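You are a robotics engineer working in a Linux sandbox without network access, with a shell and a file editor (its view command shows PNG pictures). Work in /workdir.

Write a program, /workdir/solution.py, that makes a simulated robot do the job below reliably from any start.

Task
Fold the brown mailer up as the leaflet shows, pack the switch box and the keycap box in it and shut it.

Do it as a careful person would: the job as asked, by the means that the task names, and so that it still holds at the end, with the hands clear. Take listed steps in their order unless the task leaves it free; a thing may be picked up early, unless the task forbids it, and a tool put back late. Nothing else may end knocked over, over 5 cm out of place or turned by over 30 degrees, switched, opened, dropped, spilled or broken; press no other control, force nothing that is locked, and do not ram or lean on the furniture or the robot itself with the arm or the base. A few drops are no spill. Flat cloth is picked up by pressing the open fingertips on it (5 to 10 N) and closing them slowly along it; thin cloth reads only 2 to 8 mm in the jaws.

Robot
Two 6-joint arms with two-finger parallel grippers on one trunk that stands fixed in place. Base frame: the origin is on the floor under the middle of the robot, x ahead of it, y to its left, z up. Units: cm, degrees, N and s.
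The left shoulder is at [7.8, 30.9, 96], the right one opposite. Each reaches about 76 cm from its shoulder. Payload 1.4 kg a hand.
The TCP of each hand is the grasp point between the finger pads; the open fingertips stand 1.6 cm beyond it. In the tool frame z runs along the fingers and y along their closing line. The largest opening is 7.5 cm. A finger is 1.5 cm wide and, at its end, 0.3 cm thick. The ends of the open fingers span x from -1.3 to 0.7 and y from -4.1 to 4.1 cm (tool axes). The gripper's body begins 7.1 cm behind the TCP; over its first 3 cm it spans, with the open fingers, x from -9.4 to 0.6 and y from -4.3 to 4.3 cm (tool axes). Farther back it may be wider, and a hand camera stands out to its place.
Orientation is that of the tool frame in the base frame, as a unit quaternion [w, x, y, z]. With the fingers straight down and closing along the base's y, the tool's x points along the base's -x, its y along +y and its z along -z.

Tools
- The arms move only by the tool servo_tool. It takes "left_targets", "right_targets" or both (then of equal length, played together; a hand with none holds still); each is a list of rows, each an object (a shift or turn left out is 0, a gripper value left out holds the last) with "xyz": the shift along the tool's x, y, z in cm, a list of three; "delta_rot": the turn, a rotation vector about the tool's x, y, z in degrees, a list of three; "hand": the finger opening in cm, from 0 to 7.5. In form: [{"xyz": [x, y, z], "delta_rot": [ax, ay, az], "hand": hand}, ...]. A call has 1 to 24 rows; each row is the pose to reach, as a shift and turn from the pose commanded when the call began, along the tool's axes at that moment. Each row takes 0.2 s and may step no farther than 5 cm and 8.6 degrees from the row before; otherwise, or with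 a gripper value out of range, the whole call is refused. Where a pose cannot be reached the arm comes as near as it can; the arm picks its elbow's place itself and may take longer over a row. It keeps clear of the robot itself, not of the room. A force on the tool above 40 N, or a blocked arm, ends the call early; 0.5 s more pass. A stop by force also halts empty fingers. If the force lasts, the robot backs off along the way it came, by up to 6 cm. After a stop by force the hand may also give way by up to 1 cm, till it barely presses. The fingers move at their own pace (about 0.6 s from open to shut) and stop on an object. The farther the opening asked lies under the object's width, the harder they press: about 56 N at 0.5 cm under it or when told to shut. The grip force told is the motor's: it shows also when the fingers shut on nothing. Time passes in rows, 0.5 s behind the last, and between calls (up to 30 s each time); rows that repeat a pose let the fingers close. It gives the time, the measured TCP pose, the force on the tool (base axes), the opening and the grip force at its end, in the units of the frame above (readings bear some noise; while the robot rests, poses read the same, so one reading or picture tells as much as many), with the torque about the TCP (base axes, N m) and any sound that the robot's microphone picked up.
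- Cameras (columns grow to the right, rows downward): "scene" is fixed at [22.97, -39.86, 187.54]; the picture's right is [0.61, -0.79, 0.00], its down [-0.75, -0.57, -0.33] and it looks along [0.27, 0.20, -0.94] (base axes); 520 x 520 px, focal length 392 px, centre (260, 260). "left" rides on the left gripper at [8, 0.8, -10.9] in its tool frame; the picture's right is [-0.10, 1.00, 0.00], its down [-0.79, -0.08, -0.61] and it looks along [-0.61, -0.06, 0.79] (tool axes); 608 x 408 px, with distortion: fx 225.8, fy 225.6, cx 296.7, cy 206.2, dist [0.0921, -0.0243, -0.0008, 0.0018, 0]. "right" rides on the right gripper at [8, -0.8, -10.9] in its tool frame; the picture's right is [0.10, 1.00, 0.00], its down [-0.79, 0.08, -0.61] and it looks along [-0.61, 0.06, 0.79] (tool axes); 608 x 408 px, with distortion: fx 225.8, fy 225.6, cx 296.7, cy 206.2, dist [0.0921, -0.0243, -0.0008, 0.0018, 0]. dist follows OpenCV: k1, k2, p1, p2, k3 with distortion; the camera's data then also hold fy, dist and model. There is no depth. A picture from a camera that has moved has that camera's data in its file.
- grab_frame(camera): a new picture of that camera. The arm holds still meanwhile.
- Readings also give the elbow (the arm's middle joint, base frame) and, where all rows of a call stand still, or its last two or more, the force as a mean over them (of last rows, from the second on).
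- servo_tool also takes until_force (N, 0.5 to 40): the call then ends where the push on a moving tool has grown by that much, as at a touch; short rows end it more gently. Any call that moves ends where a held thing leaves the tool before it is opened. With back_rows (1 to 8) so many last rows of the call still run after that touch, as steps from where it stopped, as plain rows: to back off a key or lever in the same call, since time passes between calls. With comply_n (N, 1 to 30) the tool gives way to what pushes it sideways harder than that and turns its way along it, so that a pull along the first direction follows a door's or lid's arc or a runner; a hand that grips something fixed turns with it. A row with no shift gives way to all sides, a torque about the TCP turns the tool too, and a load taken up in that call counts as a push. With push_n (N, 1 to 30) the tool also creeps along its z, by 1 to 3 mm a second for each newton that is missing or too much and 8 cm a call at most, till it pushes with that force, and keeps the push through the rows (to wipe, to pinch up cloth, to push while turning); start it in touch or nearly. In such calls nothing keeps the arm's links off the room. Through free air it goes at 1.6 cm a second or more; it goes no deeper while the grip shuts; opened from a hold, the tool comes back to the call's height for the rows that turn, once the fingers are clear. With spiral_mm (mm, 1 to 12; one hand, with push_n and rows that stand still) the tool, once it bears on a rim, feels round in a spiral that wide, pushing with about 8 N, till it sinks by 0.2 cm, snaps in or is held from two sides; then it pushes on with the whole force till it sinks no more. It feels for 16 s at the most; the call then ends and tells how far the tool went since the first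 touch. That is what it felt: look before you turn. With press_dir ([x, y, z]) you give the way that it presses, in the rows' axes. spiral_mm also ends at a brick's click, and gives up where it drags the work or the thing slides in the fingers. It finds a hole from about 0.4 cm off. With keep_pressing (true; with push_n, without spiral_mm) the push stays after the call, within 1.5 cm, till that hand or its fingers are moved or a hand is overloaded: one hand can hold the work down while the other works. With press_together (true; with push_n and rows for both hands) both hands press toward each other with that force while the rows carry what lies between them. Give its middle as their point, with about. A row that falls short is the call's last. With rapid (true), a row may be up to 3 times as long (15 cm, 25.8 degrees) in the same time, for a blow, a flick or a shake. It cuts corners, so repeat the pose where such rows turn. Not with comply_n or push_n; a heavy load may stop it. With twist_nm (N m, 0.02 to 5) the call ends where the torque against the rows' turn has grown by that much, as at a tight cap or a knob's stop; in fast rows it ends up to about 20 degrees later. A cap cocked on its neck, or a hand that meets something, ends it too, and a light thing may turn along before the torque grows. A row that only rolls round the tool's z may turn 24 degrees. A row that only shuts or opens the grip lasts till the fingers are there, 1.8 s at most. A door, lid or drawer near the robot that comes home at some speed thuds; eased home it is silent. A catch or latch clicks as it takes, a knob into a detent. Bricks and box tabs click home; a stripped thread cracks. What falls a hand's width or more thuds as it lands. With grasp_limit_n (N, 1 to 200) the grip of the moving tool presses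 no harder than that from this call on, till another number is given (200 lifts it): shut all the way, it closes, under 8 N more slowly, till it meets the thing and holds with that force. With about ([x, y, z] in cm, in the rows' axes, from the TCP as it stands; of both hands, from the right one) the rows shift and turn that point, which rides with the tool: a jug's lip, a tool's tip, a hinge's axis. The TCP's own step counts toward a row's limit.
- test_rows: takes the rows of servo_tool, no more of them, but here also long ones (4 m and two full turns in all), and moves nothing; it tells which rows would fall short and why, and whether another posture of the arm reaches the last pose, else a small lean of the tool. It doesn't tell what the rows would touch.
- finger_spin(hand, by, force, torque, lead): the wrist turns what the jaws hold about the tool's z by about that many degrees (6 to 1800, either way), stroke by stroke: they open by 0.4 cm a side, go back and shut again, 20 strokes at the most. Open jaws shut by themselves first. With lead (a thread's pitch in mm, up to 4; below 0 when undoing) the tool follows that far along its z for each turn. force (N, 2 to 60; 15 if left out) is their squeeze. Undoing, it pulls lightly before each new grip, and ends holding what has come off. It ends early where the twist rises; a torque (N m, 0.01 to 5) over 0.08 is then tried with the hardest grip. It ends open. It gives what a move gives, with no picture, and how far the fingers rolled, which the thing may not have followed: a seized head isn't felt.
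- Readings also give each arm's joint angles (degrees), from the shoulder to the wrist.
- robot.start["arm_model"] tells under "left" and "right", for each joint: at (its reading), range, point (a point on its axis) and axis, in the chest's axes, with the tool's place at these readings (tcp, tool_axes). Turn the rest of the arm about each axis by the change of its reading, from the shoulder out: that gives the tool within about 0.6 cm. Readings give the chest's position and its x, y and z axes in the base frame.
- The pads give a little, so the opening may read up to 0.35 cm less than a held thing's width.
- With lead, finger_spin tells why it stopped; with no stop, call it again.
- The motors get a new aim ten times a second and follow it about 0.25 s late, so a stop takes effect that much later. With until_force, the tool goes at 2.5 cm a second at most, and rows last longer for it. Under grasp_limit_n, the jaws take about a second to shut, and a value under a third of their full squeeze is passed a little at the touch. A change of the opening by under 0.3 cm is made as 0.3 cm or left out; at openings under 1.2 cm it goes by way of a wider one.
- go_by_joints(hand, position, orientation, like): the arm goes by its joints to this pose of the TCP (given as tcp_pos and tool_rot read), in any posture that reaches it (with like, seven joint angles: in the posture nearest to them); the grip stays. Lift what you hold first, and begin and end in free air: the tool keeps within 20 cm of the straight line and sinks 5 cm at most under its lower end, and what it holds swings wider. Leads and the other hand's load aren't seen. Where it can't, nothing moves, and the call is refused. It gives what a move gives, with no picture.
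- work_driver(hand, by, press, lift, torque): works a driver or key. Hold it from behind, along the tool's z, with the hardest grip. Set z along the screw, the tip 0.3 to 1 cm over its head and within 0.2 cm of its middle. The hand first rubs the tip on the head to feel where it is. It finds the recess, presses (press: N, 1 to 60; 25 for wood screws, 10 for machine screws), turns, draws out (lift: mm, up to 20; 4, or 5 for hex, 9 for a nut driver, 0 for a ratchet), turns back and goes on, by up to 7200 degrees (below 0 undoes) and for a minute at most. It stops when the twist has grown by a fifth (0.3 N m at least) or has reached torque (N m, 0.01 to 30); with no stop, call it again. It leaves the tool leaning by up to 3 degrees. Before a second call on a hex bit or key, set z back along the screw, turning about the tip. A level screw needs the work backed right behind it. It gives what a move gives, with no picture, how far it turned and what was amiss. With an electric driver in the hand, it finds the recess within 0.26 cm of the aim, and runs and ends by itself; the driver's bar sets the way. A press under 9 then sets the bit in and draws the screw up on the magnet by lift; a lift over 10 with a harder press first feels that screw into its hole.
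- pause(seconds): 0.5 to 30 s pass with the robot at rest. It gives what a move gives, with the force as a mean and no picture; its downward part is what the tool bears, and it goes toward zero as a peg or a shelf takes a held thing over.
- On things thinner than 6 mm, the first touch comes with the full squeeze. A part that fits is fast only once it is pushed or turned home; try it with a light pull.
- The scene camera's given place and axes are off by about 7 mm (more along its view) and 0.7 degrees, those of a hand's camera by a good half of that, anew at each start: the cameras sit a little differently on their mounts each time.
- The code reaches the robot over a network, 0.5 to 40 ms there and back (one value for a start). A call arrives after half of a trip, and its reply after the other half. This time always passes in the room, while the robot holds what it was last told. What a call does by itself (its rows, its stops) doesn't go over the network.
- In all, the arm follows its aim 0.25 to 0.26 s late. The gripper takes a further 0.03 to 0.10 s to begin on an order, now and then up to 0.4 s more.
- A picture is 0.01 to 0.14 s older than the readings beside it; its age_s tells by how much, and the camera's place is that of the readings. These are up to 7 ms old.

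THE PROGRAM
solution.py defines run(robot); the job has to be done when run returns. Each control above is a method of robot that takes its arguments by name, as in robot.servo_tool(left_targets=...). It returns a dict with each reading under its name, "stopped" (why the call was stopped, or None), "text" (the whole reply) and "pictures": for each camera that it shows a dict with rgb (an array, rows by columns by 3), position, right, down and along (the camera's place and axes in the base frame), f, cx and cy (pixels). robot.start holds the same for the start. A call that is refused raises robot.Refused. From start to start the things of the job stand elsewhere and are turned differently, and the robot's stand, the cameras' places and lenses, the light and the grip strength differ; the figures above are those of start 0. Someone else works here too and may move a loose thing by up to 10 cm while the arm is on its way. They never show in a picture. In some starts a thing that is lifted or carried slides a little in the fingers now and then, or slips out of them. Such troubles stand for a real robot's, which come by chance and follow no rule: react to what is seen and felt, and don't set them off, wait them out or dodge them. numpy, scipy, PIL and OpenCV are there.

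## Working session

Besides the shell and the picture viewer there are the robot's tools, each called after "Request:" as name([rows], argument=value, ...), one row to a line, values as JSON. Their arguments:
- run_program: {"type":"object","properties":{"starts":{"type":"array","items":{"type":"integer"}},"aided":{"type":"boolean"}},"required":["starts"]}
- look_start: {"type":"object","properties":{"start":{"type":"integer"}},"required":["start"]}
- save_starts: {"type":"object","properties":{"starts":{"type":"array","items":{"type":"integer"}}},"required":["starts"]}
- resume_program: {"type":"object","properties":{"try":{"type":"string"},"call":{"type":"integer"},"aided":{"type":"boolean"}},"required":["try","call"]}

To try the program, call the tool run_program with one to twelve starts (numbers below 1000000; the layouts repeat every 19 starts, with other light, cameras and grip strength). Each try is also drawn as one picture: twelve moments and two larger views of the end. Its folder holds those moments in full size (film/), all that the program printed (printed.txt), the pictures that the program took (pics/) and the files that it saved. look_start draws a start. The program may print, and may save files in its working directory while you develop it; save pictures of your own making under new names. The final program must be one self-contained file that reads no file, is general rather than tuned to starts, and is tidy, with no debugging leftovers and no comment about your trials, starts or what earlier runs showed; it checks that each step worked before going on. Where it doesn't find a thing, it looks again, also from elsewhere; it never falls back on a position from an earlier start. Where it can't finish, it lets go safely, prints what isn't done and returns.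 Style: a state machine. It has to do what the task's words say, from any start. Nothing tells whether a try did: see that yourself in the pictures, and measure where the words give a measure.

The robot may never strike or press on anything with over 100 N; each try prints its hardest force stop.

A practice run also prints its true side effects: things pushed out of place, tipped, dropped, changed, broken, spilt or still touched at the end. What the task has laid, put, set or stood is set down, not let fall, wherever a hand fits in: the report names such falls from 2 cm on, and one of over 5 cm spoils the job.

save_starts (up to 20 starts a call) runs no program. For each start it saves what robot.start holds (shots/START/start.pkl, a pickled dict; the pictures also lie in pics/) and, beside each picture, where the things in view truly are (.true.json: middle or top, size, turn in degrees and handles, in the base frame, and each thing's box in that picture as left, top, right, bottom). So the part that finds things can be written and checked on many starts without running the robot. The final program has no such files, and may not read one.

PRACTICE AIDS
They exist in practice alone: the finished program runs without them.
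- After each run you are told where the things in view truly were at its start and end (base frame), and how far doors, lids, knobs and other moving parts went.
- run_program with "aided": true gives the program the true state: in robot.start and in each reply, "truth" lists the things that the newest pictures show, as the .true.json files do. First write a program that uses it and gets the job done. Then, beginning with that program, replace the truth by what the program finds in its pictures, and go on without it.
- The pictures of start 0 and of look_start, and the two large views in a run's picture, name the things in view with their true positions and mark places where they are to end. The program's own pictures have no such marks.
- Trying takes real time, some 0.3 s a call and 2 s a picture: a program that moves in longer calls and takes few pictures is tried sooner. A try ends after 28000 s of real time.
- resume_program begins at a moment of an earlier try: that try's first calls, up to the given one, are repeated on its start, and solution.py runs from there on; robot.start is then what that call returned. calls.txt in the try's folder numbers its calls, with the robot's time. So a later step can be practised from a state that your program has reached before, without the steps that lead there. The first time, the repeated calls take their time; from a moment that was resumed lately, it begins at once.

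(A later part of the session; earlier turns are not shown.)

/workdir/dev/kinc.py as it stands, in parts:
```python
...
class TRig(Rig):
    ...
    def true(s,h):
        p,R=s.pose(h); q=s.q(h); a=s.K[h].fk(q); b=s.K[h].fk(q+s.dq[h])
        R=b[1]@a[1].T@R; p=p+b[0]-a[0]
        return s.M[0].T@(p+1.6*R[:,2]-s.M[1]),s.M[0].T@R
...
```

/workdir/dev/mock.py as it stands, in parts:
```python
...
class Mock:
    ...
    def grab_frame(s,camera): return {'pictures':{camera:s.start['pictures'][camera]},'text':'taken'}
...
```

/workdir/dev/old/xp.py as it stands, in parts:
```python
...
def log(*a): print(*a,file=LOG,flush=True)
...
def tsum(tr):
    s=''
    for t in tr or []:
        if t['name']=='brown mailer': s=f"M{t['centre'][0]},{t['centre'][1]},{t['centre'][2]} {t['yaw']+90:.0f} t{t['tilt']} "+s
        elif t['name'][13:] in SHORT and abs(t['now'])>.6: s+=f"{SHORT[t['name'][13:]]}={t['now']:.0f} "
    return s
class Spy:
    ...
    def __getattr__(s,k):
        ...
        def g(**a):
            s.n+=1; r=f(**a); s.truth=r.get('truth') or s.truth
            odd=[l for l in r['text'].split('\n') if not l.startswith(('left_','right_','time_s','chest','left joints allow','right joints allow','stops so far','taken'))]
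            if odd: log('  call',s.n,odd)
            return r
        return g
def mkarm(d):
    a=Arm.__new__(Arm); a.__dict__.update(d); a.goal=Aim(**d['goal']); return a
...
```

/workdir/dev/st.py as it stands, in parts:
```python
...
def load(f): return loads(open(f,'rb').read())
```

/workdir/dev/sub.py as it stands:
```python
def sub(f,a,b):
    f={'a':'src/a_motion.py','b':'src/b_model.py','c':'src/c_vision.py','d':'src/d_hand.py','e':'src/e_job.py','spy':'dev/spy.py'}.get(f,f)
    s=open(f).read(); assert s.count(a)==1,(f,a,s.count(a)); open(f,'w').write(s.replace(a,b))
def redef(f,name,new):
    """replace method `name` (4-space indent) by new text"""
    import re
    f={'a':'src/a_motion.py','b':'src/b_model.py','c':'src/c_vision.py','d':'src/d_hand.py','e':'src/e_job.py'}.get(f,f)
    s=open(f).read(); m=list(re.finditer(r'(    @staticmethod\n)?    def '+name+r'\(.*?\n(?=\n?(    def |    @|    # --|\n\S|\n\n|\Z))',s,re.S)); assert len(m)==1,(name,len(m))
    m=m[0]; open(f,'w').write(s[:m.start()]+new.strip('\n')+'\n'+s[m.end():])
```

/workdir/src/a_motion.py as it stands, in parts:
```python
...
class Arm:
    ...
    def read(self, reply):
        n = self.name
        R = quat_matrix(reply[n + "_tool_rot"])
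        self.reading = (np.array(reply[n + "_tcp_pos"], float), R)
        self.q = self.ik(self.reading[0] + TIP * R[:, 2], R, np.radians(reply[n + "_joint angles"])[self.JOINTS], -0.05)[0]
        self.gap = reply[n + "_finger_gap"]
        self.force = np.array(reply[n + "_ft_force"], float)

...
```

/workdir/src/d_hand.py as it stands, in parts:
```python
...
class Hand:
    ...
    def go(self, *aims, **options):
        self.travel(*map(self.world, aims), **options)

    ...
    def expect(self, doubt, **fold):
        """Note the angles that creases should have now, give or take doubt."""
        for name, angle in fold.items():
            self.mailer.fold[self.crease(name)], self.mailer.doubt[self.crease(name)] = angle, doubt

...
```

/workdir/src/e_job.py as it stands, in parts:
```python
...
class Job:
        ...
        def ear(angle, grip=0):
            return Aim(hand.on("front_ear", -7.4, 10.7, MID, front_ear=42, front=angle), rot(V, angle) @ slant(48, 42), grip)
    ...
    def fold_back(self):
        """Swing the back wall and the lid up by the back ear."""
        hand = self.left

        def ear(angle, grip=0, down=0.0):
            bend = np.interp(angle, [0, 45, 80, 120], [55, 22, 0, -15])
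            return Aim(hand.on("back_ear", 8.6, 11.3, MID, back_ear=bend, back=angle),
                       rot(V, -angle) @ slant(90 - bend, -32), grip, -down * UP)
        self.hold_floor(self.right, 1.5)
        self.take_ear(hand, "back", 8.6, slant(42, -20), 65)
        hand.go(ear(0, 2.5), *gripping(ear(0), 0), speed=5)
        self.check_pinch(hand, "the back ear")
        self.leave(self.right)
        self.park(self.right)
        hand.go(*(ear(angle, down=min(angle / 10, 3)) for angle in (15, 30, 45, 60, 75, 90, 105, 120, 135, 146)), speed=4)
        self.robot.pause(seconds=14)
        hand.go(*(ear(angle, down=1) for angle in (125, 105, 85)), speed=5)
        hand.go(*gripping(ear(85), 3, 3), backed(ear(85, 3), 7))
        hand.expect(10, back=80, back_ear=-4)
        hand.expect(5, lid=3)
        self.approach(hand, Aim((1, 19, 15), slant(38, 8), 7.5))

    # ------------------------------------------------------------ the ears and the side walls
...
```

Request:
run_program(starts=[6,9,15,1,5,10], aided=true)

```text
start 6: the program ran to its end; ended at 99 s after 80 calls; force stops 0; side effects: none; picture: runs/065_start6/film.png
truly, at the start (base frame, cm): brown mailer middle [44.2, 7.6, 74.1], turned -142.0 degrees; switch box middle [38.7, 27.8, 74.8], turned 11.0 degrees; brown mailer inside top [44.5, 7.2, 74.3], turned -142.0 degrees; keycap box middle [39.7, -25.6, 74.8], turned -6.0 degrees; screen spray middle [39.0, 50.6, 79.5], turned -90.0 degrees; air blower middle [38.5, 57.3, 79.8], turned -90.0 degrees; red lens brush middle [38.0, 63.8, 78.8], turned -90.0 degrees; brown mailer right inner wall middle [29.8, -3.5, 74.1], turned to -0.0 degrees (shut 90.0, open 0.0); brown mailer right wall top middle [32.3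, -1.6, 74.1], turned to -0.0 degrees (shut 90.0, open 0.0); brown mailer right back ear middle [40.5, -5.3, 74.1], turned to 0.0 degrees (shut 90.0, open 0.0); brown mailer right outer wall middle [34.9, 0.4, 74.1], turned to -0.0 degrees (shut 90.0, open 0.0); putty pot middle [47.5, 53.3, 76.9], turned -90.0 degrees; swab tube middle [47.0, 65.6, 78.5], turned -90.0 degrees; brown mailer right lid wing middle [46.2, -11.1, 74.1], turned to 0.0 degrees (shut 90.0, open 0.0); lens fluid bottle middle [48.0, 60.3, 77.4], turned -90.0 degrees; brown mailer right front ear middle [30.9, 7.3, 74.1], turned to -0.0 degrees (shut 90.0, open 0.0)
truly, at the end (base frame, cm): brown mailer middle [46.0, 1.2, 74.2], turned -94.0 degrees; switch box middle [38.4, 31.2, 74.8], turned 11.0 degrees; brown mailer inside top [46.4, 1.2, 74.3], turned -94.0 degrees; keycap box middle [39.7, -25.6, 74.8], turned -6.0 degrees; screen spray middle [39.0, 50.6, 79.5], turned -90.0 degrees; air blower middle [38.5, 57.3, 79.8], turned -90.0 degrees; folded teal t-shirt middle [51.4, -47.6, 76.9], turned -89.0 degrees; putty pot middle [47.5, 53.3, 76.9], turned -90.0 degrees; brown mailer right inner wall middle [44.8, -16.9, 74.2], turned to 0.2 degrees (shut 90.0, open 0.0); folded black t-shirt middle [53.1, -47.1, 74.9], turned -91.0 degrees; brown mailer left inner wall middle [47.1, 19.3, 74.2], turned to -0.0 degrees (shut 90.0, open 0.0); brown mailer right wall top middle [45.0, -13.7, 74.2], turned to -0.1 degrees (shut 90.0, open 0.0); brown mailer left front ear middle [38.7, 12.4, 74.2], turned to 0.0 degrees (shut 90.0, open 0.0); brown mailer left wall top middle [46.9, 16.2, 74.2], turned to 0.3 degrees (shut 90.0, open 0.0); red lens brush middle [38.0, 63.8, 78.8], turned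 -90.0 degrees; brown mailer right front ear middle [37.4, -9.0, 74.2], turned to 0.0 degrees (shut 90.0, open 0.0)
truly, parts that move: brown mailer right inner wall turns from 90 (shut) to 0 (open) degrees: -0 at the start, -0 to 0.2 on the way, 0.2 at the end; brown mailer right wall top turns from 90 (shut) to 0 (open) degrees: -0 at the start, -0.2 to -0 on the way, -0.1 at the end; brown mailer right back ear turns from 90 (shut) to 0 (open) degrees: 0 at the start, 0 to 0 on the way, 0 at the end; brown mailer right outer wall turns from 90 (shut) to 0 (open) degrees: -0 at the start, -0 to -0 on the way, 0 at the end; brown mailer right lid wing turns from 90 (shut) to 0 (open) degrees: 0 at the start, 0 to 0 on the way, 0 at the end; brown mailer right front ear turns from 90 (shut) to 0 (open) degrees: -0 at the start, -0 to -0 on the way, 0 at the end; brown mailer front wall turns from 90 (shut) to 0 (open) degrees: 0 at the start, 0 to 0 on the way, 0 at the end; brown mailer left front ear turns from 90 (shut) to 0 (open) degrees: -0 at the start, -0 to -0 on the way, 0 at the end

start 9: the program ran to its end; ended at 98 s after 75 calls; force stops 0; side effects: none; picture: runs/065_start9/film.png
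truly, at the start (base frame, cm): brown mailer middle [46.7, 17.8, 74.1], turned -165.0 degrees; switch box middle [40.2, 36.6, 74.8], turned -78.0 degrees; brown mailer inside top [46.8, 17.4, 74.3], turned -165.0 degrees; keycap box middle [40.3, -12.5, 74.8], turned -126.0 degrees; brown mailer right front ear middle [34.3, 22.7, 74.1], turned to -0.0 degrees (shut 90.0, open 0.0); brown mailer front wall middle [44.7, 25.6, 74.1], turned to 0.0 degrees (shut 90.0, open 0.0); brown mailer right lid wing middle [41.4, -0.1, 74.1], turned to 0.0 degrees (shut 90.0, open 0.0); brown mailer right back ear middle [38.4, 7.4, 74.1], turned to 0.0 degrees (shut 90.0, open 0.0); brown mailer right inner wall middle [29.2, 13.2, 74.1], turned to -0.0 degrees (shut 90.0, open 0.0); brown mailer right outer wall middle [35.4, 14.8, 74.1], turned to -0.0 degrees (shut 90.0, open 0.0); brown mailer right wall top middle [32.3, 14.0, 74.1], turned to -0.0 degrees (shut 90.0, open 0.0); brown mailer left front ear middle [55.1, 28.2, 74.1], turned to -0.0 degrees (shut 90.0, open 0.0); brown mailer lid middle [50.8, 2.4, 74.1], turned to -0.0 degrees (shut 90.0, open 0.0); brown mailer back wall middle [48.8, 10.0, 74.1], turned to -0.0 degrees (shut 90.0, open 0.0); brown mailer tuck flap middle [52.8, -4.8, 74.1], turned to -0.0 degrees (shut 90.0, open 0.0); brown mailer left outer wall middle [58.1, 20.8, 74.1], turned to -0.0 degrees (shut 90.0, open 0.0)
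truly, at the end (base frame, cm): brown mailer middle [46.3, 6.3, 74.2], turned -96.0 degrees; switch box middle [40.2, 36.6, 74.8], turned -78.0 degrees; brown mailer inside top [46.7, 6.3, 74.3], turned -96.0 degrees; keycap box middle [33.5, -15.4, 74.8], turned -66.0 degrees; folded teal t-shirt middle [51.4, -37.6, 76.9], turned -89.0 degrees; brown mailer left front ear middle [39.5, 17.8, 74.2], turned to 0.0 degrees (shut 90.0, open 0.0); brown mailer left inner wall middle [48.2, 24.3, 74.2], turned to 0.0 degrees (shut 90.0, open 0.0); folded black t-shirt middle [53.1, -37.1, 74.9], turned -91.0 degrees; brown mailer left wall top middle [47.8, 21.2, 74.2], turned to 0.2 degrees (shut 90.0, open 0.0); brown mailer left outer wall middle [47.5, 18.0, 74.2], turned to -0.0 degrees (shut 90.0, open 0.0); screen spray middle [39.0, 60.6, 79.5], turned -90.0 degrees; brown mailer right inner wall middle [44.4, -11.7, 74.2], turned to -0.0 degrees (shut 90.0, open 0.0); brown mailer front wall middle [38.3, 7.2, 74.2], turned to 0.0 degrees (shut 90.0, open 0.0); brown mailer left back ear middle [55.3, 16.2, 74.2], turned to 0.0 degrees (shut 90.0, open 0.0); brown mailer right wall top middle [44.7, -8.6, 74.2], turned to 0.2 degrees (shut 90.0, open 0.0); putty pot middle [47.5, 63.3, 76.9], turned -90.0 degrees
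truly, parts that move: brown mailer right front ear turns from 90 (shut) to 0 (open) degrees: -0 at the start, -0 to -0 on the way, 0 at the end; brown mailer front wall turns from 90 (shut) to 0 (open) degrees: 0 at the start, 0 to 0 on the way, 0 at the end; brown mailer right lid wing turns from 90 (shut) to 0 (open) degrees: 0 at the start, 0 to 0 on the way, 0 at the end; brown mailer right back ear turns from 90 (shut) to 0 (open) degrees: 0 at the start, 0 to 0 on the way, 0 at the end; brown mailer right inner wall turns from 90 (shut) to 0 (open) degrees: -0 at the start, -0 to -0 on the way, -0 at the end; brown mailer right outer wall turns from 90 (shut) to 0 (open) degrees: -0 at the start, -0 to -0 on the way, 0 at the end; brown mailer right wall top turns from 90 (shut) to 0 (open) degrees: -0 at the start, -0 to 0.2 on the way, 0.2 at the end; brown mailer left front ear turns from 90 (shut) to 0 (open) degrees: -0 at the start, -0 to -0 on the way, 0 at the end

start 15: the program ran to its end; ended at 58 s after 47 calls; force stops 0; side effects: none; picture: runs/065_start15/film.png
truly, at the start (base frame, cm): brown mailer middle [45.6, 4.4, 74.1], turned -4.0 degrees; switch box middle [41.8, 37.8, 74.8], turned -115.0 degrees; brown mailer inside top [45.6, 4.8, 74.3], turned -4.0 degrees; keycap box middle [40.2, -19.6, 74.8], turned 4.0 degrees; brown mailer left back ear middle [35.4, 13.0, 74.1], turned to 0.0 degrees (shut 90.0, open 0.0); brown mailer left lid wing middle [36.9, 21.0, 74.1], turned to 0.0 degrees (shut 90.0, open 0.0); brown mailer left inner wall middle [27.5, 5.6, 74.1], turned to -0.0 degrees (shut 90.0, open 0.0); brown mailer left wall top middle [30.6, 5.4, 74.1], turned to -0.0 degrees (shut 90.0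, open 0.0); brown mailer left outer wall middle [33.9, 5.2, 74.1], turned to -0.0 degrees (shut 90.0, open 0.0); brown mailer back wall middle [46.1, 12.5, 74.1], turned to -0.0 degrees (shut 90.0, open 0.0); brown mailer lid middle [46.6, 20.4, 74.1], turned to -0.0 degrees (shut 90.0, open 0.0); brown mailer left front ear middle [34.4, -2.7, 74.1], turned to -0.0 degrees (shut 90.0, open 0.0); brown mailer tuck flap middle [47.1, 27.9, 74.1], turned to -0.0 degrees (shut 90.0, open 0.0); folded teal t-shirt middle [51.4, -42.6, 76.9], turned -89.0 degrees; folded black t-shirt middle [53.1, -42.1, 74.9], turned -91.0 degrees; brown mailer front wall middle [45.1, -3.6, 74.1], turned to 0.0 degrees (shut 90.0, open 0.0)
truly, at the end (base frame, cm): brown mailer middle [45.6, 4.4, 74.1], turned -4.0 degrees; switch box middle [42.4, 44.1, 74.8], turned -111.0 degrees; brown mailer inside top [45.6, 4.8, 74.3], turned -4.0 degrees; keycap box middle [40.2, -19.6, 74.8], turned 4.0 degrees; brown mailer tuck flap middle [47.1, 27.9, 74.1], turned to -0.0 degrees (shut 90.0, open 0.0); brown mailer left lid wing middle [36.9, 21.0, 74.1], turned to 0.0 degrees (shut 90.0, open 0.0); brown mailer lid middle [46.6, 20.4, 74.1], turned to -0.0 degrees (shut 90.0, open 0.0); screen spray middle [39.0, 55.6, 79.5], turned -90.0 degrees; putty pot middle [47.5, 58.3, 76.9], turned -90.0 degrees; brown mailer right lid wing middle [56.4, 19.7, 74.1], turned to 0.0 degrees (shut 90.0, open 0.0); air blower middle [38.5, 62.3, 79.8], turned -90.0 degrees; brown mailer left back ear middle [35.4, 13.0, 74.1], turned to 0.0 degrees (shut 90.0, open 0.0); brown mailer back wall middle [46.1, 12.5, 74.1], turned to -0.0 degrees (shut 90.0, open 0.0); cleaning caddy middle [48.3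, 62.8, 75.2], turned -90.0 degrees; lens fluid bottle middle [48.0, 65.3, 77.4], turned -90.0 degrees; folded teal t-shirt middle [51.4, -42.6, 76.9], turned -89.0 degrees
truly, parts that move: brown mailer left back ear turns from 90 (shut) to 0 (open) degrees: 0 at the start, 0 to 0 on the way, 0 at the end; brown mailer left lid wing turns from 90 (shut) to 0 (open) degrees: 0 at the start, 0 to 0 on the way, 0 at the end; brown mailer left inner wall turns from 90 (shut) to 0 (open) degrees: -0 at the start, -0 to -0 on the way, -0 at the end; brown mailer left wall top turns from 90 (shut) to 0 (open) degrees: -0 at the start, -0 to -0 on the way, -0 at the end; brown mailer left outer wall turns from 90 (shut) to 0 (open) degrees: -0 at the start, -0 to -0 on the way, -0 at the end; brown mailer back wall turns from 90 (shut) to 0 (open) degrees: -0 at the start, -0 to -0 on the way, -0 at the end; brown mailer lid turns from 90 (shut) to 0 (open) degrees: -0 at the start, -0 to -0 on the way, -0 at the end; brown mailer left front ear turns from 90 (shut) to 0 (open) degrees: -0 at the start, -0 to -0 on the way, -0 at the end

start 1: the program ran to its end; ended at 84 s after 66 calls; force stops 0; side effects: none; picture: runs/065_start1/film.png
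truly, at the start (base frame, cm): brown mailer middle [41.5, 15.3, 74.1], turned -64.0 degrees; switch box middle [41.6, 42.0, 74.8], turned -6.0 degrees; brown mailer inside top [41.9, 15.5, 74.3], turned -64.0 degrees; keycap box middle [43.0, -14.0, 74.8], turned 79.0 degrees; brown mailer left inner wall middle [33.7, 31.7, 74.1], turned to -0.0 degrees (shut 90.0, open 0.0); brown mailer left wall top middle [35.0, 28.8, 74.1], turned to -0.0 degrees (shut 90.0, open 0.0); brown mailer left outer wall middle [36.4, 25.9, 74.1], turned to -0.0 degrees (shut 90.0, open 0.0); brown mailer left back ear middle [44.0, 28.4, 74.1], turned to 0.0 degrees (shut 90.0, open 0.0); brown mailer left front ear middle [29.7, 21.6, 74.1], turned to -0.0 degrees (shut 90.0, open 0.0); brown mailer left lid wing middle [51.7, 31.1, 74.1], turned to 0.0 degrees (shut 90.0, open 0.0); folded teal t-shirt middle [51.4, -37.6, 76.9], turned -89.0 degrees; brown mailer back wall middle [48.8, 18.8, 74.1], turned to -0.0 degrees (shut 90.0, open 0.0); folded black t-shirt middle [53.1, -37.1, 74.9], turned -91.0 degrees; brown mailer front wall middle [34.3, 11.9, 74.1], turned to 0.0 degrees (shut 90.0, open 0.0); brown mailer lid middle [55.9, 22.2, 74.1], turned to -0.0 degrees (shut 90.0, open 0.0); screen spray middle [39.0, 60.6, 79.5], turned -90.0 degrees
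truly, at the end (base frame, cm): brown mailer middle [46.6, 5.1, 74.1], turned -96.0 degrees; switch box middle [41.6, 42.0, 74.8], turned -6.0 degrees; brown mailer inside top [47.0, 5.1, 74.3], turned -96.0 degrees; keycap box middle [34.1, -16.2, 74.8], turned 78.0 degrees; folded teal t-shirt middle [51.4, -37.6, 76.9], turned -89.0 degrees; folded black t-shirt middle [53.1, -37.1, 74.9], turned -91.0 degrees; brown mailer left front ear middle [39.9, 16.6, 74.2], turned to -0.0 degrees (shut 90.0, open 0.0); brown mailer left inner wall middle [48.5, 23.1, 74.2], turned to 0.0 degrees (shut 90.0, open 0.0); brown mailer left wall top middle [48.2, 20.0, 74.2], turned to 0.1 degrees (shut 90.0, open 0.0); screen spray middle [39.0, 60.6, 79.5], turned -90.0 degrees; brown mailer left outer wall middle [47.9, 16.8, 74.2], turned to 0.0 degrees (shut 90.0, open 0.0); brown mailer right inner wall middle [44.6, -12.9, 74.2], turned to 0.0 degrees (shut 90.0, open 0.0); brown mailer right wall top middle [45.0, -9.8, 74.2], turned to 0.1 degrees (shut 90.0, open 0.0); brown mailer front wall middle [38.6, 6.0, 74.2], turned to 0.0 degrees (shut 90.0, open 0.0); brown mailer left back ear middle [55.6, 14.9, 74.2], turned to 0.1 degrees (shut 90.0, open 0.0); putty pot middle [47.5, 63.3, 76.9], turned -90.0 degrees
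truly, parts that move: brown mailer left inner wall turns from 90 (shut) to 0 (open) degrees: -0 at the start, -0 to -0 on the way, 0 at the end; brown mailer left wall top turns from 90 (shut) to 0 (open) degrees: -0 at the start, -0 to 0.1 on the way, 0.1 at the end; brown mailer left outer wall turns from 90 (shut) to 0 (open) degrees: -0 at the start, -0 to -0 on the way, 0 at the end; brown mailer left back ear turns from 90 (shut) to 0 (open) degrees: 0 at the start, 0 to 0.1 on the way, 0.1 at the end; brown mailer left front ear turns from 90 (shut) to 0 (open) degrees: -0 at the start, -0 to -0 on the way, -0 at the end; brown mailer left lid wing turns from 90 (shut) to 0 (open) degrees: 0 at the start, 0 to 0 on the way, 0 at the end; brown mailer back wall turns from 90 (shut) to 0 (open) degrees: -0 at the start, -0 to -0 on the way, 0 at the end; brown mailer front wall turns from 90 (shut) to 0 (open) degrees: 0 at the start, 0 to 0 on the way, 0 at the end

start 5: the program ran to its end; ended at 84 s after 65 calls; force stops 0; side effects: none; picture: runs/065_start5/film.png
truly, at the start (base frame, cm): brown mailer middle [49.3, -16.3, 74.1], turned -76.0 degrees; switch box middle [39.6, 17.6, 74.8], turned -26.0 degrees; brown mailer inside top [49.7, -16.2, 74.3], turned -76.0 degrees; keycap box middle [37.9, -34.7, 74.8], turned -22.0 degrees; brown mailer left front ear middle [39.0, -7.9, 74.1], turned to -0.0 degrees (shut 90.0, open 0.0); brown mailer left inner wall middle [44.8, 1.3, 74.1], turned to -0.0 degrees (shut 90.0, open 0.0); brown mailer left wall top middle [45.6, -1.8, 74.1], turned to -0.0 degrees (shut 90.0, open 0.0); brown mailer left outer wall middle [46.4, -4.9, 74.1], turned to -0.0 degrees (shut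 90.0, open 0.0); brown mailer front wall middle [41.5, -18.3, 74.1], turned to 0.0 degrees (shut 90.0, open 0.0); brown mailer left back ear middle [54.3, -3.9, 74.1], turned to 0.0 degrees (shut 90.0, open 0.0); folded teal t-shirt middle [51.4, -57.6, 76.9], turned -89.0 degrees; folded black t-shirt middle [53.1, -57.1, 74.9], turned -91.0 degrees; brown mailer right front ear middle [44.3, -28.7, 74.1], turned to -0.0 degrees (shut 90.0, open 0.0); brown mailer back wall middle [57.1, -14.3, 74.1], turned to -0.0 degrees (shut 90.0, open 0.0); brown mailer left lid wing middle [62.3, -2.8, 74.1], turned to 0.0 degrees (shut 90.0, open 0.0); screen spray middle [39.0, 40.6, 79.5], turned -90.0 degrees
truly, at the end (base frame, cm): brown mailer middle [46.9, -1.0, 74.1], turned -97.0 degrees; switch box middle [36.4, 28.7, 74.8], turned -25.0 degrees; brown mailer inside top [47.3, -1.1, 74.3], turned -97.0 degrees; keycap box middle [37.9, -34.7, 74.8], turned -22.0 degrees; screen spray middle [39.0, 40.6, 79.5], turned -90.0 degrees; putty pot middle [47.5, 43.3, 76.9], turned -90.0 degrees; brown mailer right inner wall middle [44.7, -19.0, 74.2], turned to 0.0 degrees (shut 90.0, open 0.0); cleaning caddy middle [48.3, 47.8, 75.2], turned -90.0 degrees; brown mailer left inner wall middle [49.1, 17.0, 74.2], turned to 0.1 degrees (shut 90.0, open 0.0); brown mailer right wall top middle [45.1, -15.9, 74.2], turned to 0.0 degrees (shut 90.0, open 0.0); brown mailer left front ear middle [40.3, 10.6, 74.2], turned to 0.0 degrees (shut 90.0, open 0.0); brown mailer right front ear middle [37.7, -10.7, 74.2], turned to -0.0 degrees (shut 90.0, open 0.0); brown mailer left wall top middle [48.7, 13.9, 74.1], turned to -0.0 degrees (shut 90.0, open 0.0); brown mailer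 right outer wall middle [45.4, -12.7, 74.2], turned to 0.0 degrees (shut 90.0, open 0.0); folded teal t-shirt middle [51.4, -57.6, 76.9], turned -89.0 degrees; brown mailer left outer wall middle [48.3, 10.7, 74.1], turned to -0.0 degrees (shut 90.0, open 0.0)
truly, parts that move: brown mailer left front ear turns from 90 (shut) to 0 (open) degrees: -0 at the start, -0 to -0 on the way, 0 at the end; brown mailer left inner wall turns from 90 (shut) to 0 (open) degrees: -0 at the start, -0 to 0.1 on the way, 0.1 at the end; brown mailer left wall top turns from 90 (shut) to 0 (open) degrees: -0 at the start, -0 to -0 on the way, -0 at the end; brown mailer left outer wall turns from 90 (shut) to 0 (open) degrees: -0 at the start, -0 to -0 on the way, -0 at the end; brown mailer front wall turns from 90 (shut) to 0 (open) degrees: 0 at the start, 0 to 0 on the way, 0 at the end; brown mailer left back ear turns from 90 (shut) to 0 (open) degrees: 0 at the start, 0 to 0 on the way, 0 at the end; brown mailer right front ear turns from 90 (shut) to 0 (open) degrees: -0 at the start, -0 to -0 on the way, -0 at the end; brown mailer back wall turns from 90 (shut) to 0 (open) degrees: -0 at the start, -0 to -0 on the way, -0 at the end

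start 10: the program ran to its end; ended at 113 s after 86 calls; force stops 0; side effects: none; picture: runs/065_start10/film.png
truly, at the start (base frame, cm): brown mailer middle [48.6, 0.4, 74.1], turned -49.0 degrees; switch box middle [45.2, 25.1, 74.8], turned -26.0 degrees; brown mailer inside top [48.9, 0.7, 74.3], turned -49.0 degrees; keycap box middle [44.7, -24.9, 74.8], turned -111.0 degrees; brown mailer front wall middle [42.6, -4.9, 74.1], turned to 0.0 degrees (shut 90.0, open 0.0); brown mailer right front ear middle [49.8, -12.9, 74.1], turned to -0.0 degrees (shut 90.0, open 0.0); screen spray middle [44.0, 45.6, 79.5], turned -90.0 degrees; brown mailer left front ear middle [35.6, 3.3, 74.1], turned to -0.0 degrees (shut 90.0, open 0.0); air blower middle [43.5, 52.3, 79.8], turned -90.0 degrees; red lens brush middle [43.0, 58.8, 78.8], turned -90.0 degrees; brown mailer right outer wall middle [56.4, -8.4, 74.1], turned to -0.0 degrees (shut 90.0, open 0.0); brown mailer right wall top middle [58.5, -10.8, 74.1], turned to -0.0 degrees (shut 90.0, open 0.0); brown mailer right inner wall middle [60.6, -13.2, 74.1], turned to -0.0 degrees (shut 90.0, open 0.0); brown mailer left outer wall middle [40.9, 9.2, 74.1], turned to -0.0 degrees (shut 90.0, open 0.0); brown mailer left wall top middle [38.7, 11.7, 74.1], turned to -0.0 degrees (shut 90.0, open 0.0); putty pot middle [52.5, 48.3, 76.9], turned -90.0 degrees
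truly, at the end (base frame, cm): brown mailer middle [46.3, 0.0, 74.2], turned -94.0 degrees; switch box middle [45.9, 31.0, 74.8], turned 6.0 degrees; brown mailer inside top [46.7, -0.1, 74.3], turned -94.0 degrees; keycap box middle [51.6, -31.3, 74.8], turned -139.0 degrees; screen spray middle [44.0, 45.6, 79.5], turned -90.0 degrees; air blower middle [43.5, 52.3, 79.8], turned -90.0 degrees; putty pot middle [52.5, 48.3, 76.9], turned -90.0 degrees; brown mailer left inner wall middle [47.7, 18.1, 74.2], turned to 0.0 degrees (shut 90.0, open 0.0); brown mailer right inner wall middle [44.9, -18.1, 74.2], turned to 0.0 degrees (shut 90.0, open 0.0); red lens brush middle [43.0, 58.8, 78.8], turned -90.0 degrees; brown mailer left front ear middle [39.2, 11.3, 74.2], turned to 0.0 degrees (shut 90.0, open 0.0); brown mailer left wall top middle [47.4, 14.9, 74.2], turned to 0.3 degrees (shut 90.0, open 0.0); brown mailer right wall top middle [45.2, -15.0, 74.2], turned to 0.1 degrees (shut 90.0, open 0.0); brown mailer right front ear middle [37.6, -10.1, 74.2], turned to 0.0 degrees (shut 90.0, open 0.0); brown mailer left outer wall middle [47.2, 11.7, 74.1], turned to -0.0 degrees (shut 90.0, open 0.0); lens fluid bottle middle [53.0, 55.3, 77.4], turned -90.0 degrees
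truly, parts that move: brown mailer front wall turns from 90 (shut) to 0 (open) degrees: 0 at the start, 0 to 0 on the way, 0 at the end; brown mailer right front ear turns from 90 (shut) to 0 (open) degrees: -0 at the start, -0 to -0 on the way, 0 at the end; brown mailer left front ear turns from 90 (shut) to 0 (open) degrees: -0 at the start, -0 to -0 on the way, 0 at the end; brown mailer right outer wall turns from 90 (shut) to 0 (open) degrees: -0 at the start, -0 to -0 on the way, -0 at the end; brown mailer right wall top turns from 90 (shut) to 0 (open) degrees: -0 at the start, -0 to 0.2 on the way, 0.1 at the end; brown mailer right inner wall turns from 90 (shut) to 0 (open) degrees: -0 at the start, -0 to -0 on the way, 0 at the end; brown mailer left outer wall turns from 90 (shut) to 0 (open) degrees: -0 at the start, -0 to -0 on the way, -0 at the end; brown mailer left wall top turns from 90 (shut) to 0 (open) degrees: -0 at the start, -0 to 0.3 on the way, 0.3 at the end
```

```bash
cd /workdir && dev/lg 6 | grep -v "^== survey" | sed 's/| -\?[0-9.]*,[-0-9.,]* mount[^|]*//'
```

```text
#### runs/065_start1
== calibrate call 3 t2 M41.5,15.3,26| off -0.1,0.1,-0.5| calib 14 q1.00 pose 41.4,15.4,25.5 sway 0.3,0.7 mm 0.1,0.3 deg| box 30 swi d0.3,0.4,-1.5| box 30 key d0.3,0.2,-0.2
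== clear_table call 30 t39 M41.5,15.3,26| box 32 key d-0.3,0.3,1.0| box 35 key d-0.1,0.5,-0.2
== place call 51 t66 M41.5,15.3,26| look 56 lr q0.94 d0.0,0.1,0.2| look 65 lr q0.95 d-0.0,-0.0,0.4
== lift_front call 65 t81 M46.6,5.1,-6
END 66 M46.6,5.1,-6 swi 41.6,42.0,74.8 key 34.1,-16.2,74.8|
#### runs/065_start10
== calibrate call 3 t2 M48.6,0.4,41| off -0.2,0.8,1.4| calib 14 q0.98 pose 48.4,1.2,42.4 sway 0.3,0.5 mm 0.1,0.3 deg| box 30 swi d-0.4,1.1,2.2| box 30 key d0.6,0.5,2.2
== clear_table call 30 t42 M48.6,0.4,41| box 32 swi d-0.9,1.0,2.2| box 35 swi d-0.9,0.9,1.0| box 50 key d0.1,0.8,1.0| box 53 key d0.2,0.8,1.0
== place call 65 t86 M48.6,0.4,41| look 69 l q0.84 d-0.2,-0.2,-0.0| look 74 l q0.92 d-0.4,-0.0,-0.5
== place call 74 t97 M50.8,2.5,30| look 79 lr q0.95 d-0.2,-0.0,-0.2| look 85 lr q0.96 d-0.1,-0.0,-0.5
== lift_front call 85 t110 M46.3,0.0,-4
END 86 M46.3,0.0,-4 swi 45.9,31.0,74.8 key 51.6,-31.3,74.8|
#### runs/065_start15
== calibrate call 3 t2 M45.6,4.4,86| off -0.0,-0.8,-0.7| calib 14 q0.98 pose 45.6,3.6,85.3 sway 0.3,0.6 mm 0.2,0.4 deg| box 30 swi d0.7,-0.1,-1.2| box 30 key d-0.0,-0.9,-0.2
== clear_table call 30 t40 M45.6,4.4,86| box 32 swi d0.4,-0.5,-2.5| box 35 swi d0.6,-0.3,-1.2
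FAIL 44 Setback the switch box isn't in the jaws ['clear_table:1023', 'pick:978', 'check_box:982'] M45.6,4.4,86|
#### runs/065_start5
== calibrate call 3 t3 M49.3,-16.3,14| off -0.5,0.4,0.9| calib 14 q1.00 pose 48.8,-15.9,14.9 sway 0.3,0.8 mm 0.2,0.4 deg| box 30 swi d-0.5,1.0,1.0| box 30 key d0.1,0.1,0.8
== clear_table call 30 t41 M49.3,-16.3,14| box 32 swi d-0.8,0.4,-0.2| box 35 swi d-0.7,0.2,-0.2
== place call 49 t64 M49.3,-16.3,14| look 54 lr q0.96 d-0.0,-0.1,0.0| look 64 lr q0.96 d-0.1,-0.0,-0.3
== lift_front call 64 t81 M46.9,-1.0,-7
END 65 M46.9,-1.0,-7 swi 36.4,28.7,74.8 key 37.9,-34.7,74.8|
#### runs/065_start6
== calibrate call 3 t3 M44.2,7.6,-52| off -0.0,-0.8,-1.4| calib 14 q0.99 pose 44.2,6.8,-53.4 sway 0.3,0.6 mm 0.2,0.4 deg| box 30 swi d0.5,-0.5,-1.0| box 30 key d-0.7,-3.3,3.5
== clear_table call 30 t41 M44.2,7.6,-52| box 32 swi d0.2,-0.5,-2.2| box 35 swi d0.5,-0.4,0.2
== place call 54 t68 M44.2,7.6,-52| look 58 r q0.73 d-0.1,0.3,-0.0| look 66 r q0.92 d-0.3,0.1,0.8
== place call 66 t82 M48.1,3.7,-32| look 71 lr q0.97 d-0.1,0.1,0.4| look 79 lr q0.96 d-0.2,0.1,0.8
== lift_front call 79 t96 M46.0,1.2,-4
END 80 M46.0,1.2,-4 swi 38.4,31.2,74.8 key 39.7,-25.6,74.8|
#### runs/065_start9
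== calibrate call 3 t2 M46.7,17.8,-75| off -0.2,0.2,0.6| calib 14 q0.99 pose 46.5,18.0,-74.4 sway 0.2,0.6 mm 0.1,0.3 deg| box 30 swi d-0.3,0.5,-0.8| box 30 key d0.2,-0.1,1.0
== clear_table call 30 t40 M46.7,17.8,-75| box 32 key d0.0,0.3,1.0| box 35 key d0.1,0.3,1.0
== place call 49 t66 M46.7,17.8,-75| look 53 l q0.79 d-0.1,0.0,-0.4| look 60 l q0.92 d-0.2,-0.2,-0.5
== place call 60 t80 M50.5,9.0,-39| look 65 lr q0.98 d0.1,-0.0,-0.3| look 74 lr q0.95 d0.1,-0.1,0.1
== lift_front call 74 t95 M46.3,6.3,-6
END 75 M46.3,6.3,-6 swi 40.2,36.6,74.8 key 33.5,-15.4,74.8|
```

```bash
cd /workdir && sed -n 30,48p runs/065_start15/trace.txt; ls runs/065_start15/pics | tail -12 | tr '\n' ' '; python3 - <<'E'
import json,glob
for f in sorted(glob.glob('runs/065_start15/pics/*left.true.json'))[-4:]:
    print(f,[(t['centre'],t['yaw']) for t in json.load(open(f))['things'] if t['name']=='switch box'])
E
```

```text
30 park:873   l(29.4,14.7,22.0) e(-0.1,-0.0,-0.0) g7.51 r(-40.4,-10.5,21.9) e(-0.0,0.0,-0.1) g7.51 M45.6,4.4,86
31 find_box:940   l(33.3,11.9,18.0) e(0.1,0.1,-0.0) g7.51 M45.6,4.4,86
32 find_box:941 grab  M45.6,4.4,86
33 pick:963   l(33.2,6.1,6.9) e(-0.1,-0.0,0.0) g7.51 M45.6,4.4,86
34 pick:964 go_b  M45.6,4.4,86
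35 pick:965 grab  M45.6,4.4,86
36 pick:973   l(33.5,5.8,3.5) e(-0.0,-0.1,0.2) g6.61 M45.6,4.4,86
37 pick:973   l(33.5,6.1,3.1) e(0.0,0.1,-0.2) g6.61 M45.6,4.4,86
38 pick:973   l(33.5,6.2,3.2) e(0.0,0.3,-0.2) g6.61 M45.6,4.4,86
39 pick:973   l(33.4,5.7,3.5) e(-0.1,-0.2,0.1) g6.61 M45.6,4.4,86
40 pick:975   l(33.3,6.0,0.8) e(-0.1,0.1,-0.0) g6.61 M45.6,4.4,86
41 pick:975   l(33.6,6.0,0.8) e(0.1,0.1,-0.1) g6.61 M45.6,4.4,86
42 pick:975   l(33.4,6.1,0.9) e(-0.0,0.1,0.0) g6.61 M45.6,4.4,86
43 pick:976   l(33.5,5.9,1.0) e(0.0,-0.1,0.2) g0.00 M45.6,4.4,86
44 pick:977   l(33.5,5.9,1.9) e(-0.0,-0.0,0.0) g0.00 M45.6,4.4,86
035_right.json 035_right.png 038_left.json 038_left.png 042_left.json 042_left.png 054_left.json 054_left.png 055_right.json 055_right.png 056_scene.json 056_scene.png 
```

View /workdir/runs/065_start15/film.png

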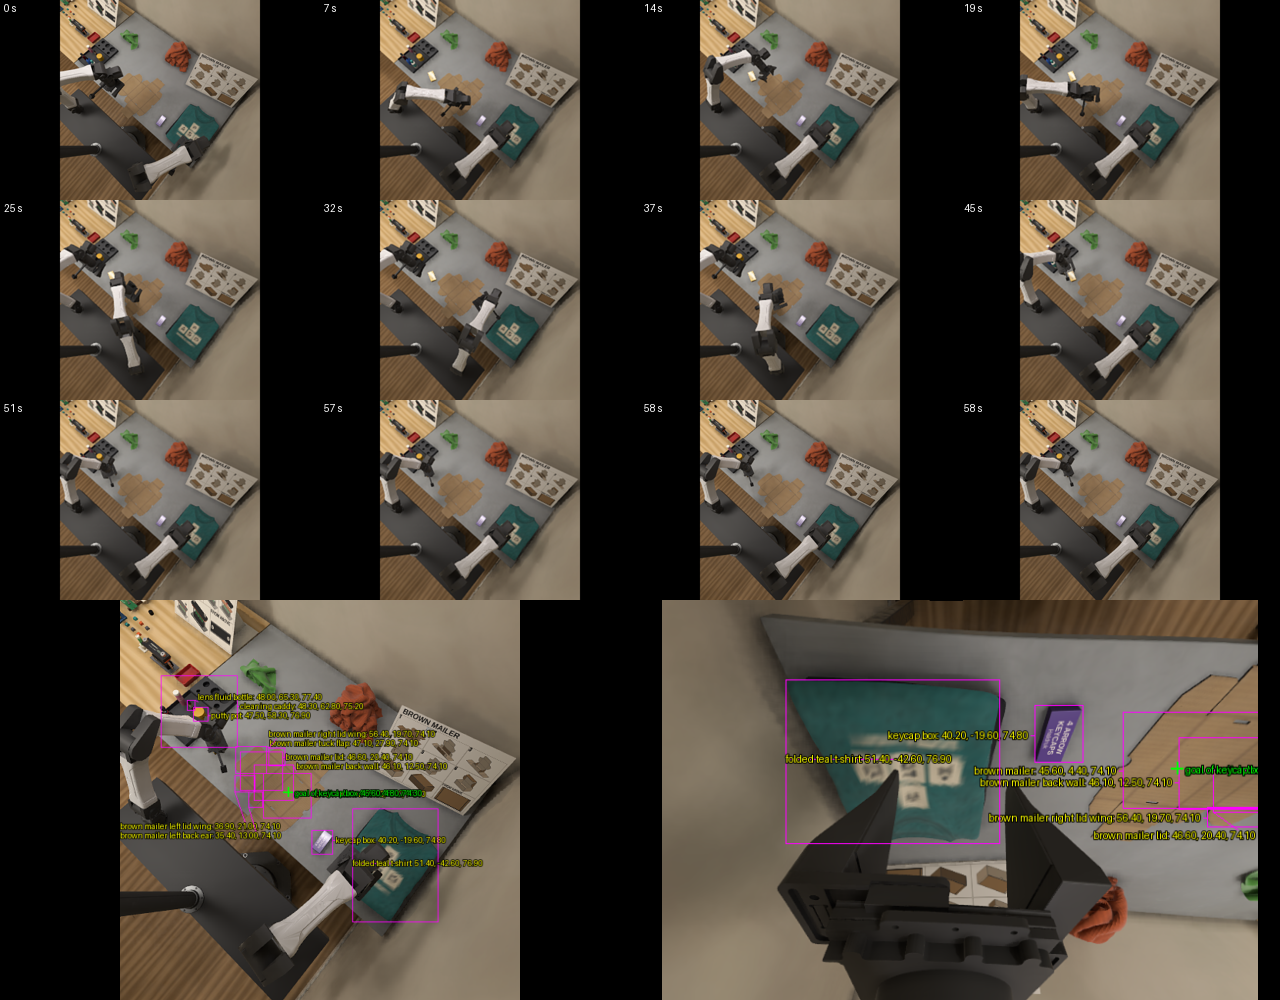

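```bash
cd /workdir && cat > tmp/ed.py <<'E'
exec(open('dev/sub.py').read())
sub('spy','''            return r
        return g
''','''            if k=='pause' and PEEK: peek('pause')
            return r
        return g
PEEK=0
def peek(tag,*cams):
    for c in cams or ('scene',): JOB.robot.grab_frame(camera=c)
    log('  peek',JOB.robot.n,tag,JOB.robot.tsum(True))
''')
sub('e','''        hand.go(*(ear(angle, down=min(angle / 10, 3)) for angle in (15, 30, 45, 60, 75, 90, 105, 120, 135, 146)), speed=4)
''','''        hand.go(*(ear(angle, down=np.interp(angle, [0, 30, 100, 150], [0, 3, 3, 6])) for angle in (*range(15, 151, 15), 158)), speed=4)
''')
sub('e','''        hand.expect(5, lid=3)
''','''        hand.expect(5, lid=3)
        hand.expect(9, wing=0)
''')
E
python3 tmp/ed.py; echo "PEEK=1" > tmp/xp.py; dev/mk 1 fold_sides runs/062_start14/st103.st tmp/xp.py
```

```text
(no output)
```

Request:
resume_program(try="062_start14", call=103, aided=true)

```text
start 14: the program ran to its end; ended at 215 s after 43 calls; force stops 0; side effects: mailer left back ear is still touched; picture: runs/066_start14/film.png
truly, at the start (base frame, cm): brown mailer middle [36.1, 0.4, 74.1], turned -77.0 degrees; switch box middle [42.2, 24.4, 74.8], turned -14.0 degrees; brown mailer inside top [36.5, 0.5, 74.3], turned -77.0 degrees; keycap box middle [35.9, -25.5, 74.8], turned -23.0 degrees; brown mailer right front ear middle [30.9, -11.9, 74.1], turned to -0.0 degrees (shut 90.0, open 0.0); brown mailer left inner wall middle [31.9, 18.0, 74.1], turned to -0.0 degrees (shut 90.0, open 0.0); brown mailer left wall top middle [32.6, 15.0, 74.1], turned to -0.0 degrees (shut 90.0, open 0.0); brown mailer left outer wall middle [33.4, 11.8, 74.1], turned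 to -0.0 degrees (shut 90.0, open 0.0); brown mailer right outer wall middle [38.8, -11.0, 74.1], turned to -0.0 degrees (shut 90.0, open 0.0); brown mailer left back ear middle [41.3, 12.7, 74.1], turned to 0.0 degrees (shut 90.0, open 0.0); brown mailer right wall top middle [39.6, -14.2, 74.1], turned to -0.0 degrees (shut 90.0, open 0.0); brown mailer right inner wall middle [40.3, -17.2, 74.1], turned to -0.0 degrees (shut 90.0, open 0.0); brown mailer front wall middle [28.3, -1.5, 74.1], turned to 0.0 degrees (shut 90.0, open 0.0); brown mailer left front ear middle [25.9, 9.0, 74.1], turned to -0.0 degrees (shut 90.0, open 0.0); brown mailer left lid wing middle [49.3, 13.7, 74.1], turned to 0.0 degrees (shut 90.0, open 0.0); brown mailer right back ear middle [46.3, -8.2, 74.1], turned to 0.0 degrees (shut 90.0, open 0.0)
truly, at the end (base frame, cm): brown mailer middle [48.1, -2.5, 75.0], turned -52.0 degrees; switch box middle [41.4, 30.5, 74.8], turned 19.0 degrees; brown mailer inside top [48.4, -2.3, 75.2], turned -52.0 degrees; keycap box middle [35.9, -25.5, 74.8], turned -23.0 degrees; brown mailer left back ear middle [43.8, 7.7, 77.6], turned to -7.8 degrees (shut 90.0, open 0.0); brown mailer left outer wall middle [40.8, 6.7, 75.1], turned to 2.5 degrees (shut 90.0, open 0.0); brown mailer left wall top middle [38.8, 9.3, 75.2], turned to 0.9 degrees (shut 90.0, open 0.0); brown mailer left inner wall middle [36.9, 11.7, 75.5], turned to 1.0 degrees (shut 90.0, open 0.0); brown mailer left lid wing middle [38.8, 2.7, 81.6], turned to 0.2 degrees (shut 90.0, open 0.0); brown mailer left front ear middle [36.8, 2.3, 76.8], turned to -2.8 degrees (shut 90.0, open 0.0); brown mailer back wall middle [50.2, -0.9, 77.4], turned to 138.2 degrees (shut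 90.0, open 0.0); brown mailer lid middle [44.9, -5.0, 81.6], turned to 0.1 degrees (shut 90.0, open 0.0); brown mailer front wall middle [43.5, -6.1, 76.9], turned to 84.3 degrees (shut 90.0, open 0.0); brown mailer tuck flap middle [39.9, -8.9, 85.6], turned to 0.0 degrees (shut 90.0, open 0.0); brown mailer right lid wing middle [50.9, -12.7, 81.6], turned to 1.2 degrees (shut 90.0, open 0.0); brown mailer right back ear middle [56.9, -9.2, 77.5], turned to -3.7 degrees (shut 90.0, open 0.0)
truly, parts that move: brown mailer right front ear turns from 90 (shut) to 0 (open) degrees: -0 at the start, -12.7 to -0 on the way, -1.1 at the end; brown mailer left inner wall turns from 90 (shut) to 0 (open) degrees: -0 at the start, -0 to 1.3 on the way, 1 at the end; brown mailer left wall top turns from 90 (shut) to 0 (open) degrees: -0 at the start, -0 to 1.3 on the way, 0.9 at the end; brown mailer left outer wall turns from 90 (shut) to 0 (open) degrees: -0 at the start, -0 to 2.5 on the way, 2.5 at the end; brown mailer right outer wall turns from 90 (shut) to 0 (open) degrees: -0 at the start, -0 to 0.2 on the way, 0.1 at the end; brown mailer left back ear turns from 90 (shut) to 0 (open) degrees: 0 at the start, -14.5 to 67.3 on the way, -7.8 at the end; brown mailer right wall top turns from 90 (shut) to 0 (open) degrees: -0 at the start, -0 to 0.6 on the way, 0.5 at the end; brown mailer right inner wall turns from 90 (shut) to 0 (open) degrees: -0 at the start, -0 to -0 on the way, 0 at the end
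```

```bash
cd /workdir && dev/lg 1; R=$(ls -d runs/* | tail -1); grep fold_back $R/trace.txt | tail -14; ls $R/pics | grep scene
```

```text
#### runs/066_start14
== fold_back call 103 t157 M47.8,-0.9,42 F=85 fe+=-3| look 106 r q0.93 d0.1,0.1,-0.2 F79/85| look 111 l q0.91 d-0.2,-0.0,-0.6 F79/85| look 122 l q0.86 d-0.0,0.0,-0.2| look 125 l q0.92 d-0.3,-0.2,-0.8| look 136 l q0.85 d-0.1,0.0,-0.4| call 143 ["left hand out of reach, approached as far as the arm can: row 8 (row 8: the arm would meet the robot's body; short by 0.4 cm and 6.0 degrees)"]
FAIL 143 Blocked left hand out of reach, approached as far as the arm can: row 8 (row 8: the arm would meet the robot's body; short by 0.4 cm and 6.0 degrees) ['fold_back:1206', 'go:772', 'travel:767', 'move:206', 'send:222'] M48.1,-2.5,38 t10 B=138 be+=-8 be-|
139 fold_back:1202   l(8.7,10.2,2.4) e(0.1,0.1,-0.0) g0.22 M47.8,-0.9,42 be+=55
142 fold_back:1206   l(3.5,11.2,3.3) e(1.3,0.0,1.2) g0.19 M47.2,-1.3,41 B=119 be+=-14
143 fold_back:1206   l(1.9,9.8,3.7) e(-0.3,-1.4,1.6) g0.22 M48.1,-2.5,38 t10 B=138 be+=-8 be-=-4 o+=2
177_scene.json
177_scene.png
```

```bash
cd /workdir && R=runs/066_start14; ls $R/pics/*.png | tail -4; cat dev/mont.py | head -20; python3 - <<'E'
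import cv2,glob,numpy as np
fs=sorted(glob.glob('/workdir/runs/066_start14/pics/*.png'))[-3:]
a,b,c=[cv2.imread(f) for f in fs]
c=cv2.resize(c[170:340,110:330],None,fx=2.4,fy=2.4,interpolation=cv2.INTER_CUBIC)
cv2.imwrite('/workdir/tmp/a.png',np.hstack([a,b[:,250:],c[:408]]))
E
```

```text
runs/066_start14/pics/166_left.png
runs/066_start14/pics/175_left.png
runs/066_start14/pics/176_right.png
runs/066_start14/pics/177_scene.png
import sys,cv2,numpy as np
def mont(files,cols=2,scale=1,out='/workdir/tmp/a.png'):
    ims=[cv2.imread(f) if isinstance(f,str) else f for f in files]
    ims=[cv2.resize(i,None,fx=scale,fy=scale,interpolation=cv2.INTER_CUBIC if scale>1 else cv2.INTER_AREA) for i in ims]
    for i,f in zip(ims,files):
        if isinstance(f,str): cv2.putText(i,f.split('/')[-1][:-4],(4,14),0,.5,(0,255,255),1)
    h=max(i.shape[0] for i in ims); w=max(i.shape[1] for i in ims); R=-(-len(ims)//cols)
    W=np.zeros((h*R,w*cols,3),'u1')
    for k,i in enumerate(ims): W[h*(k//cols):h*(k//cols)+i.shape[0],w*(k%cols):w*(k%cols)+i.shape[1]]=i
    cv2.imwrite(out,W)
if __name__=='__main__': mont(sys.argv[3:],int(sys.argv[1]),float(sys.argv[2]))
```

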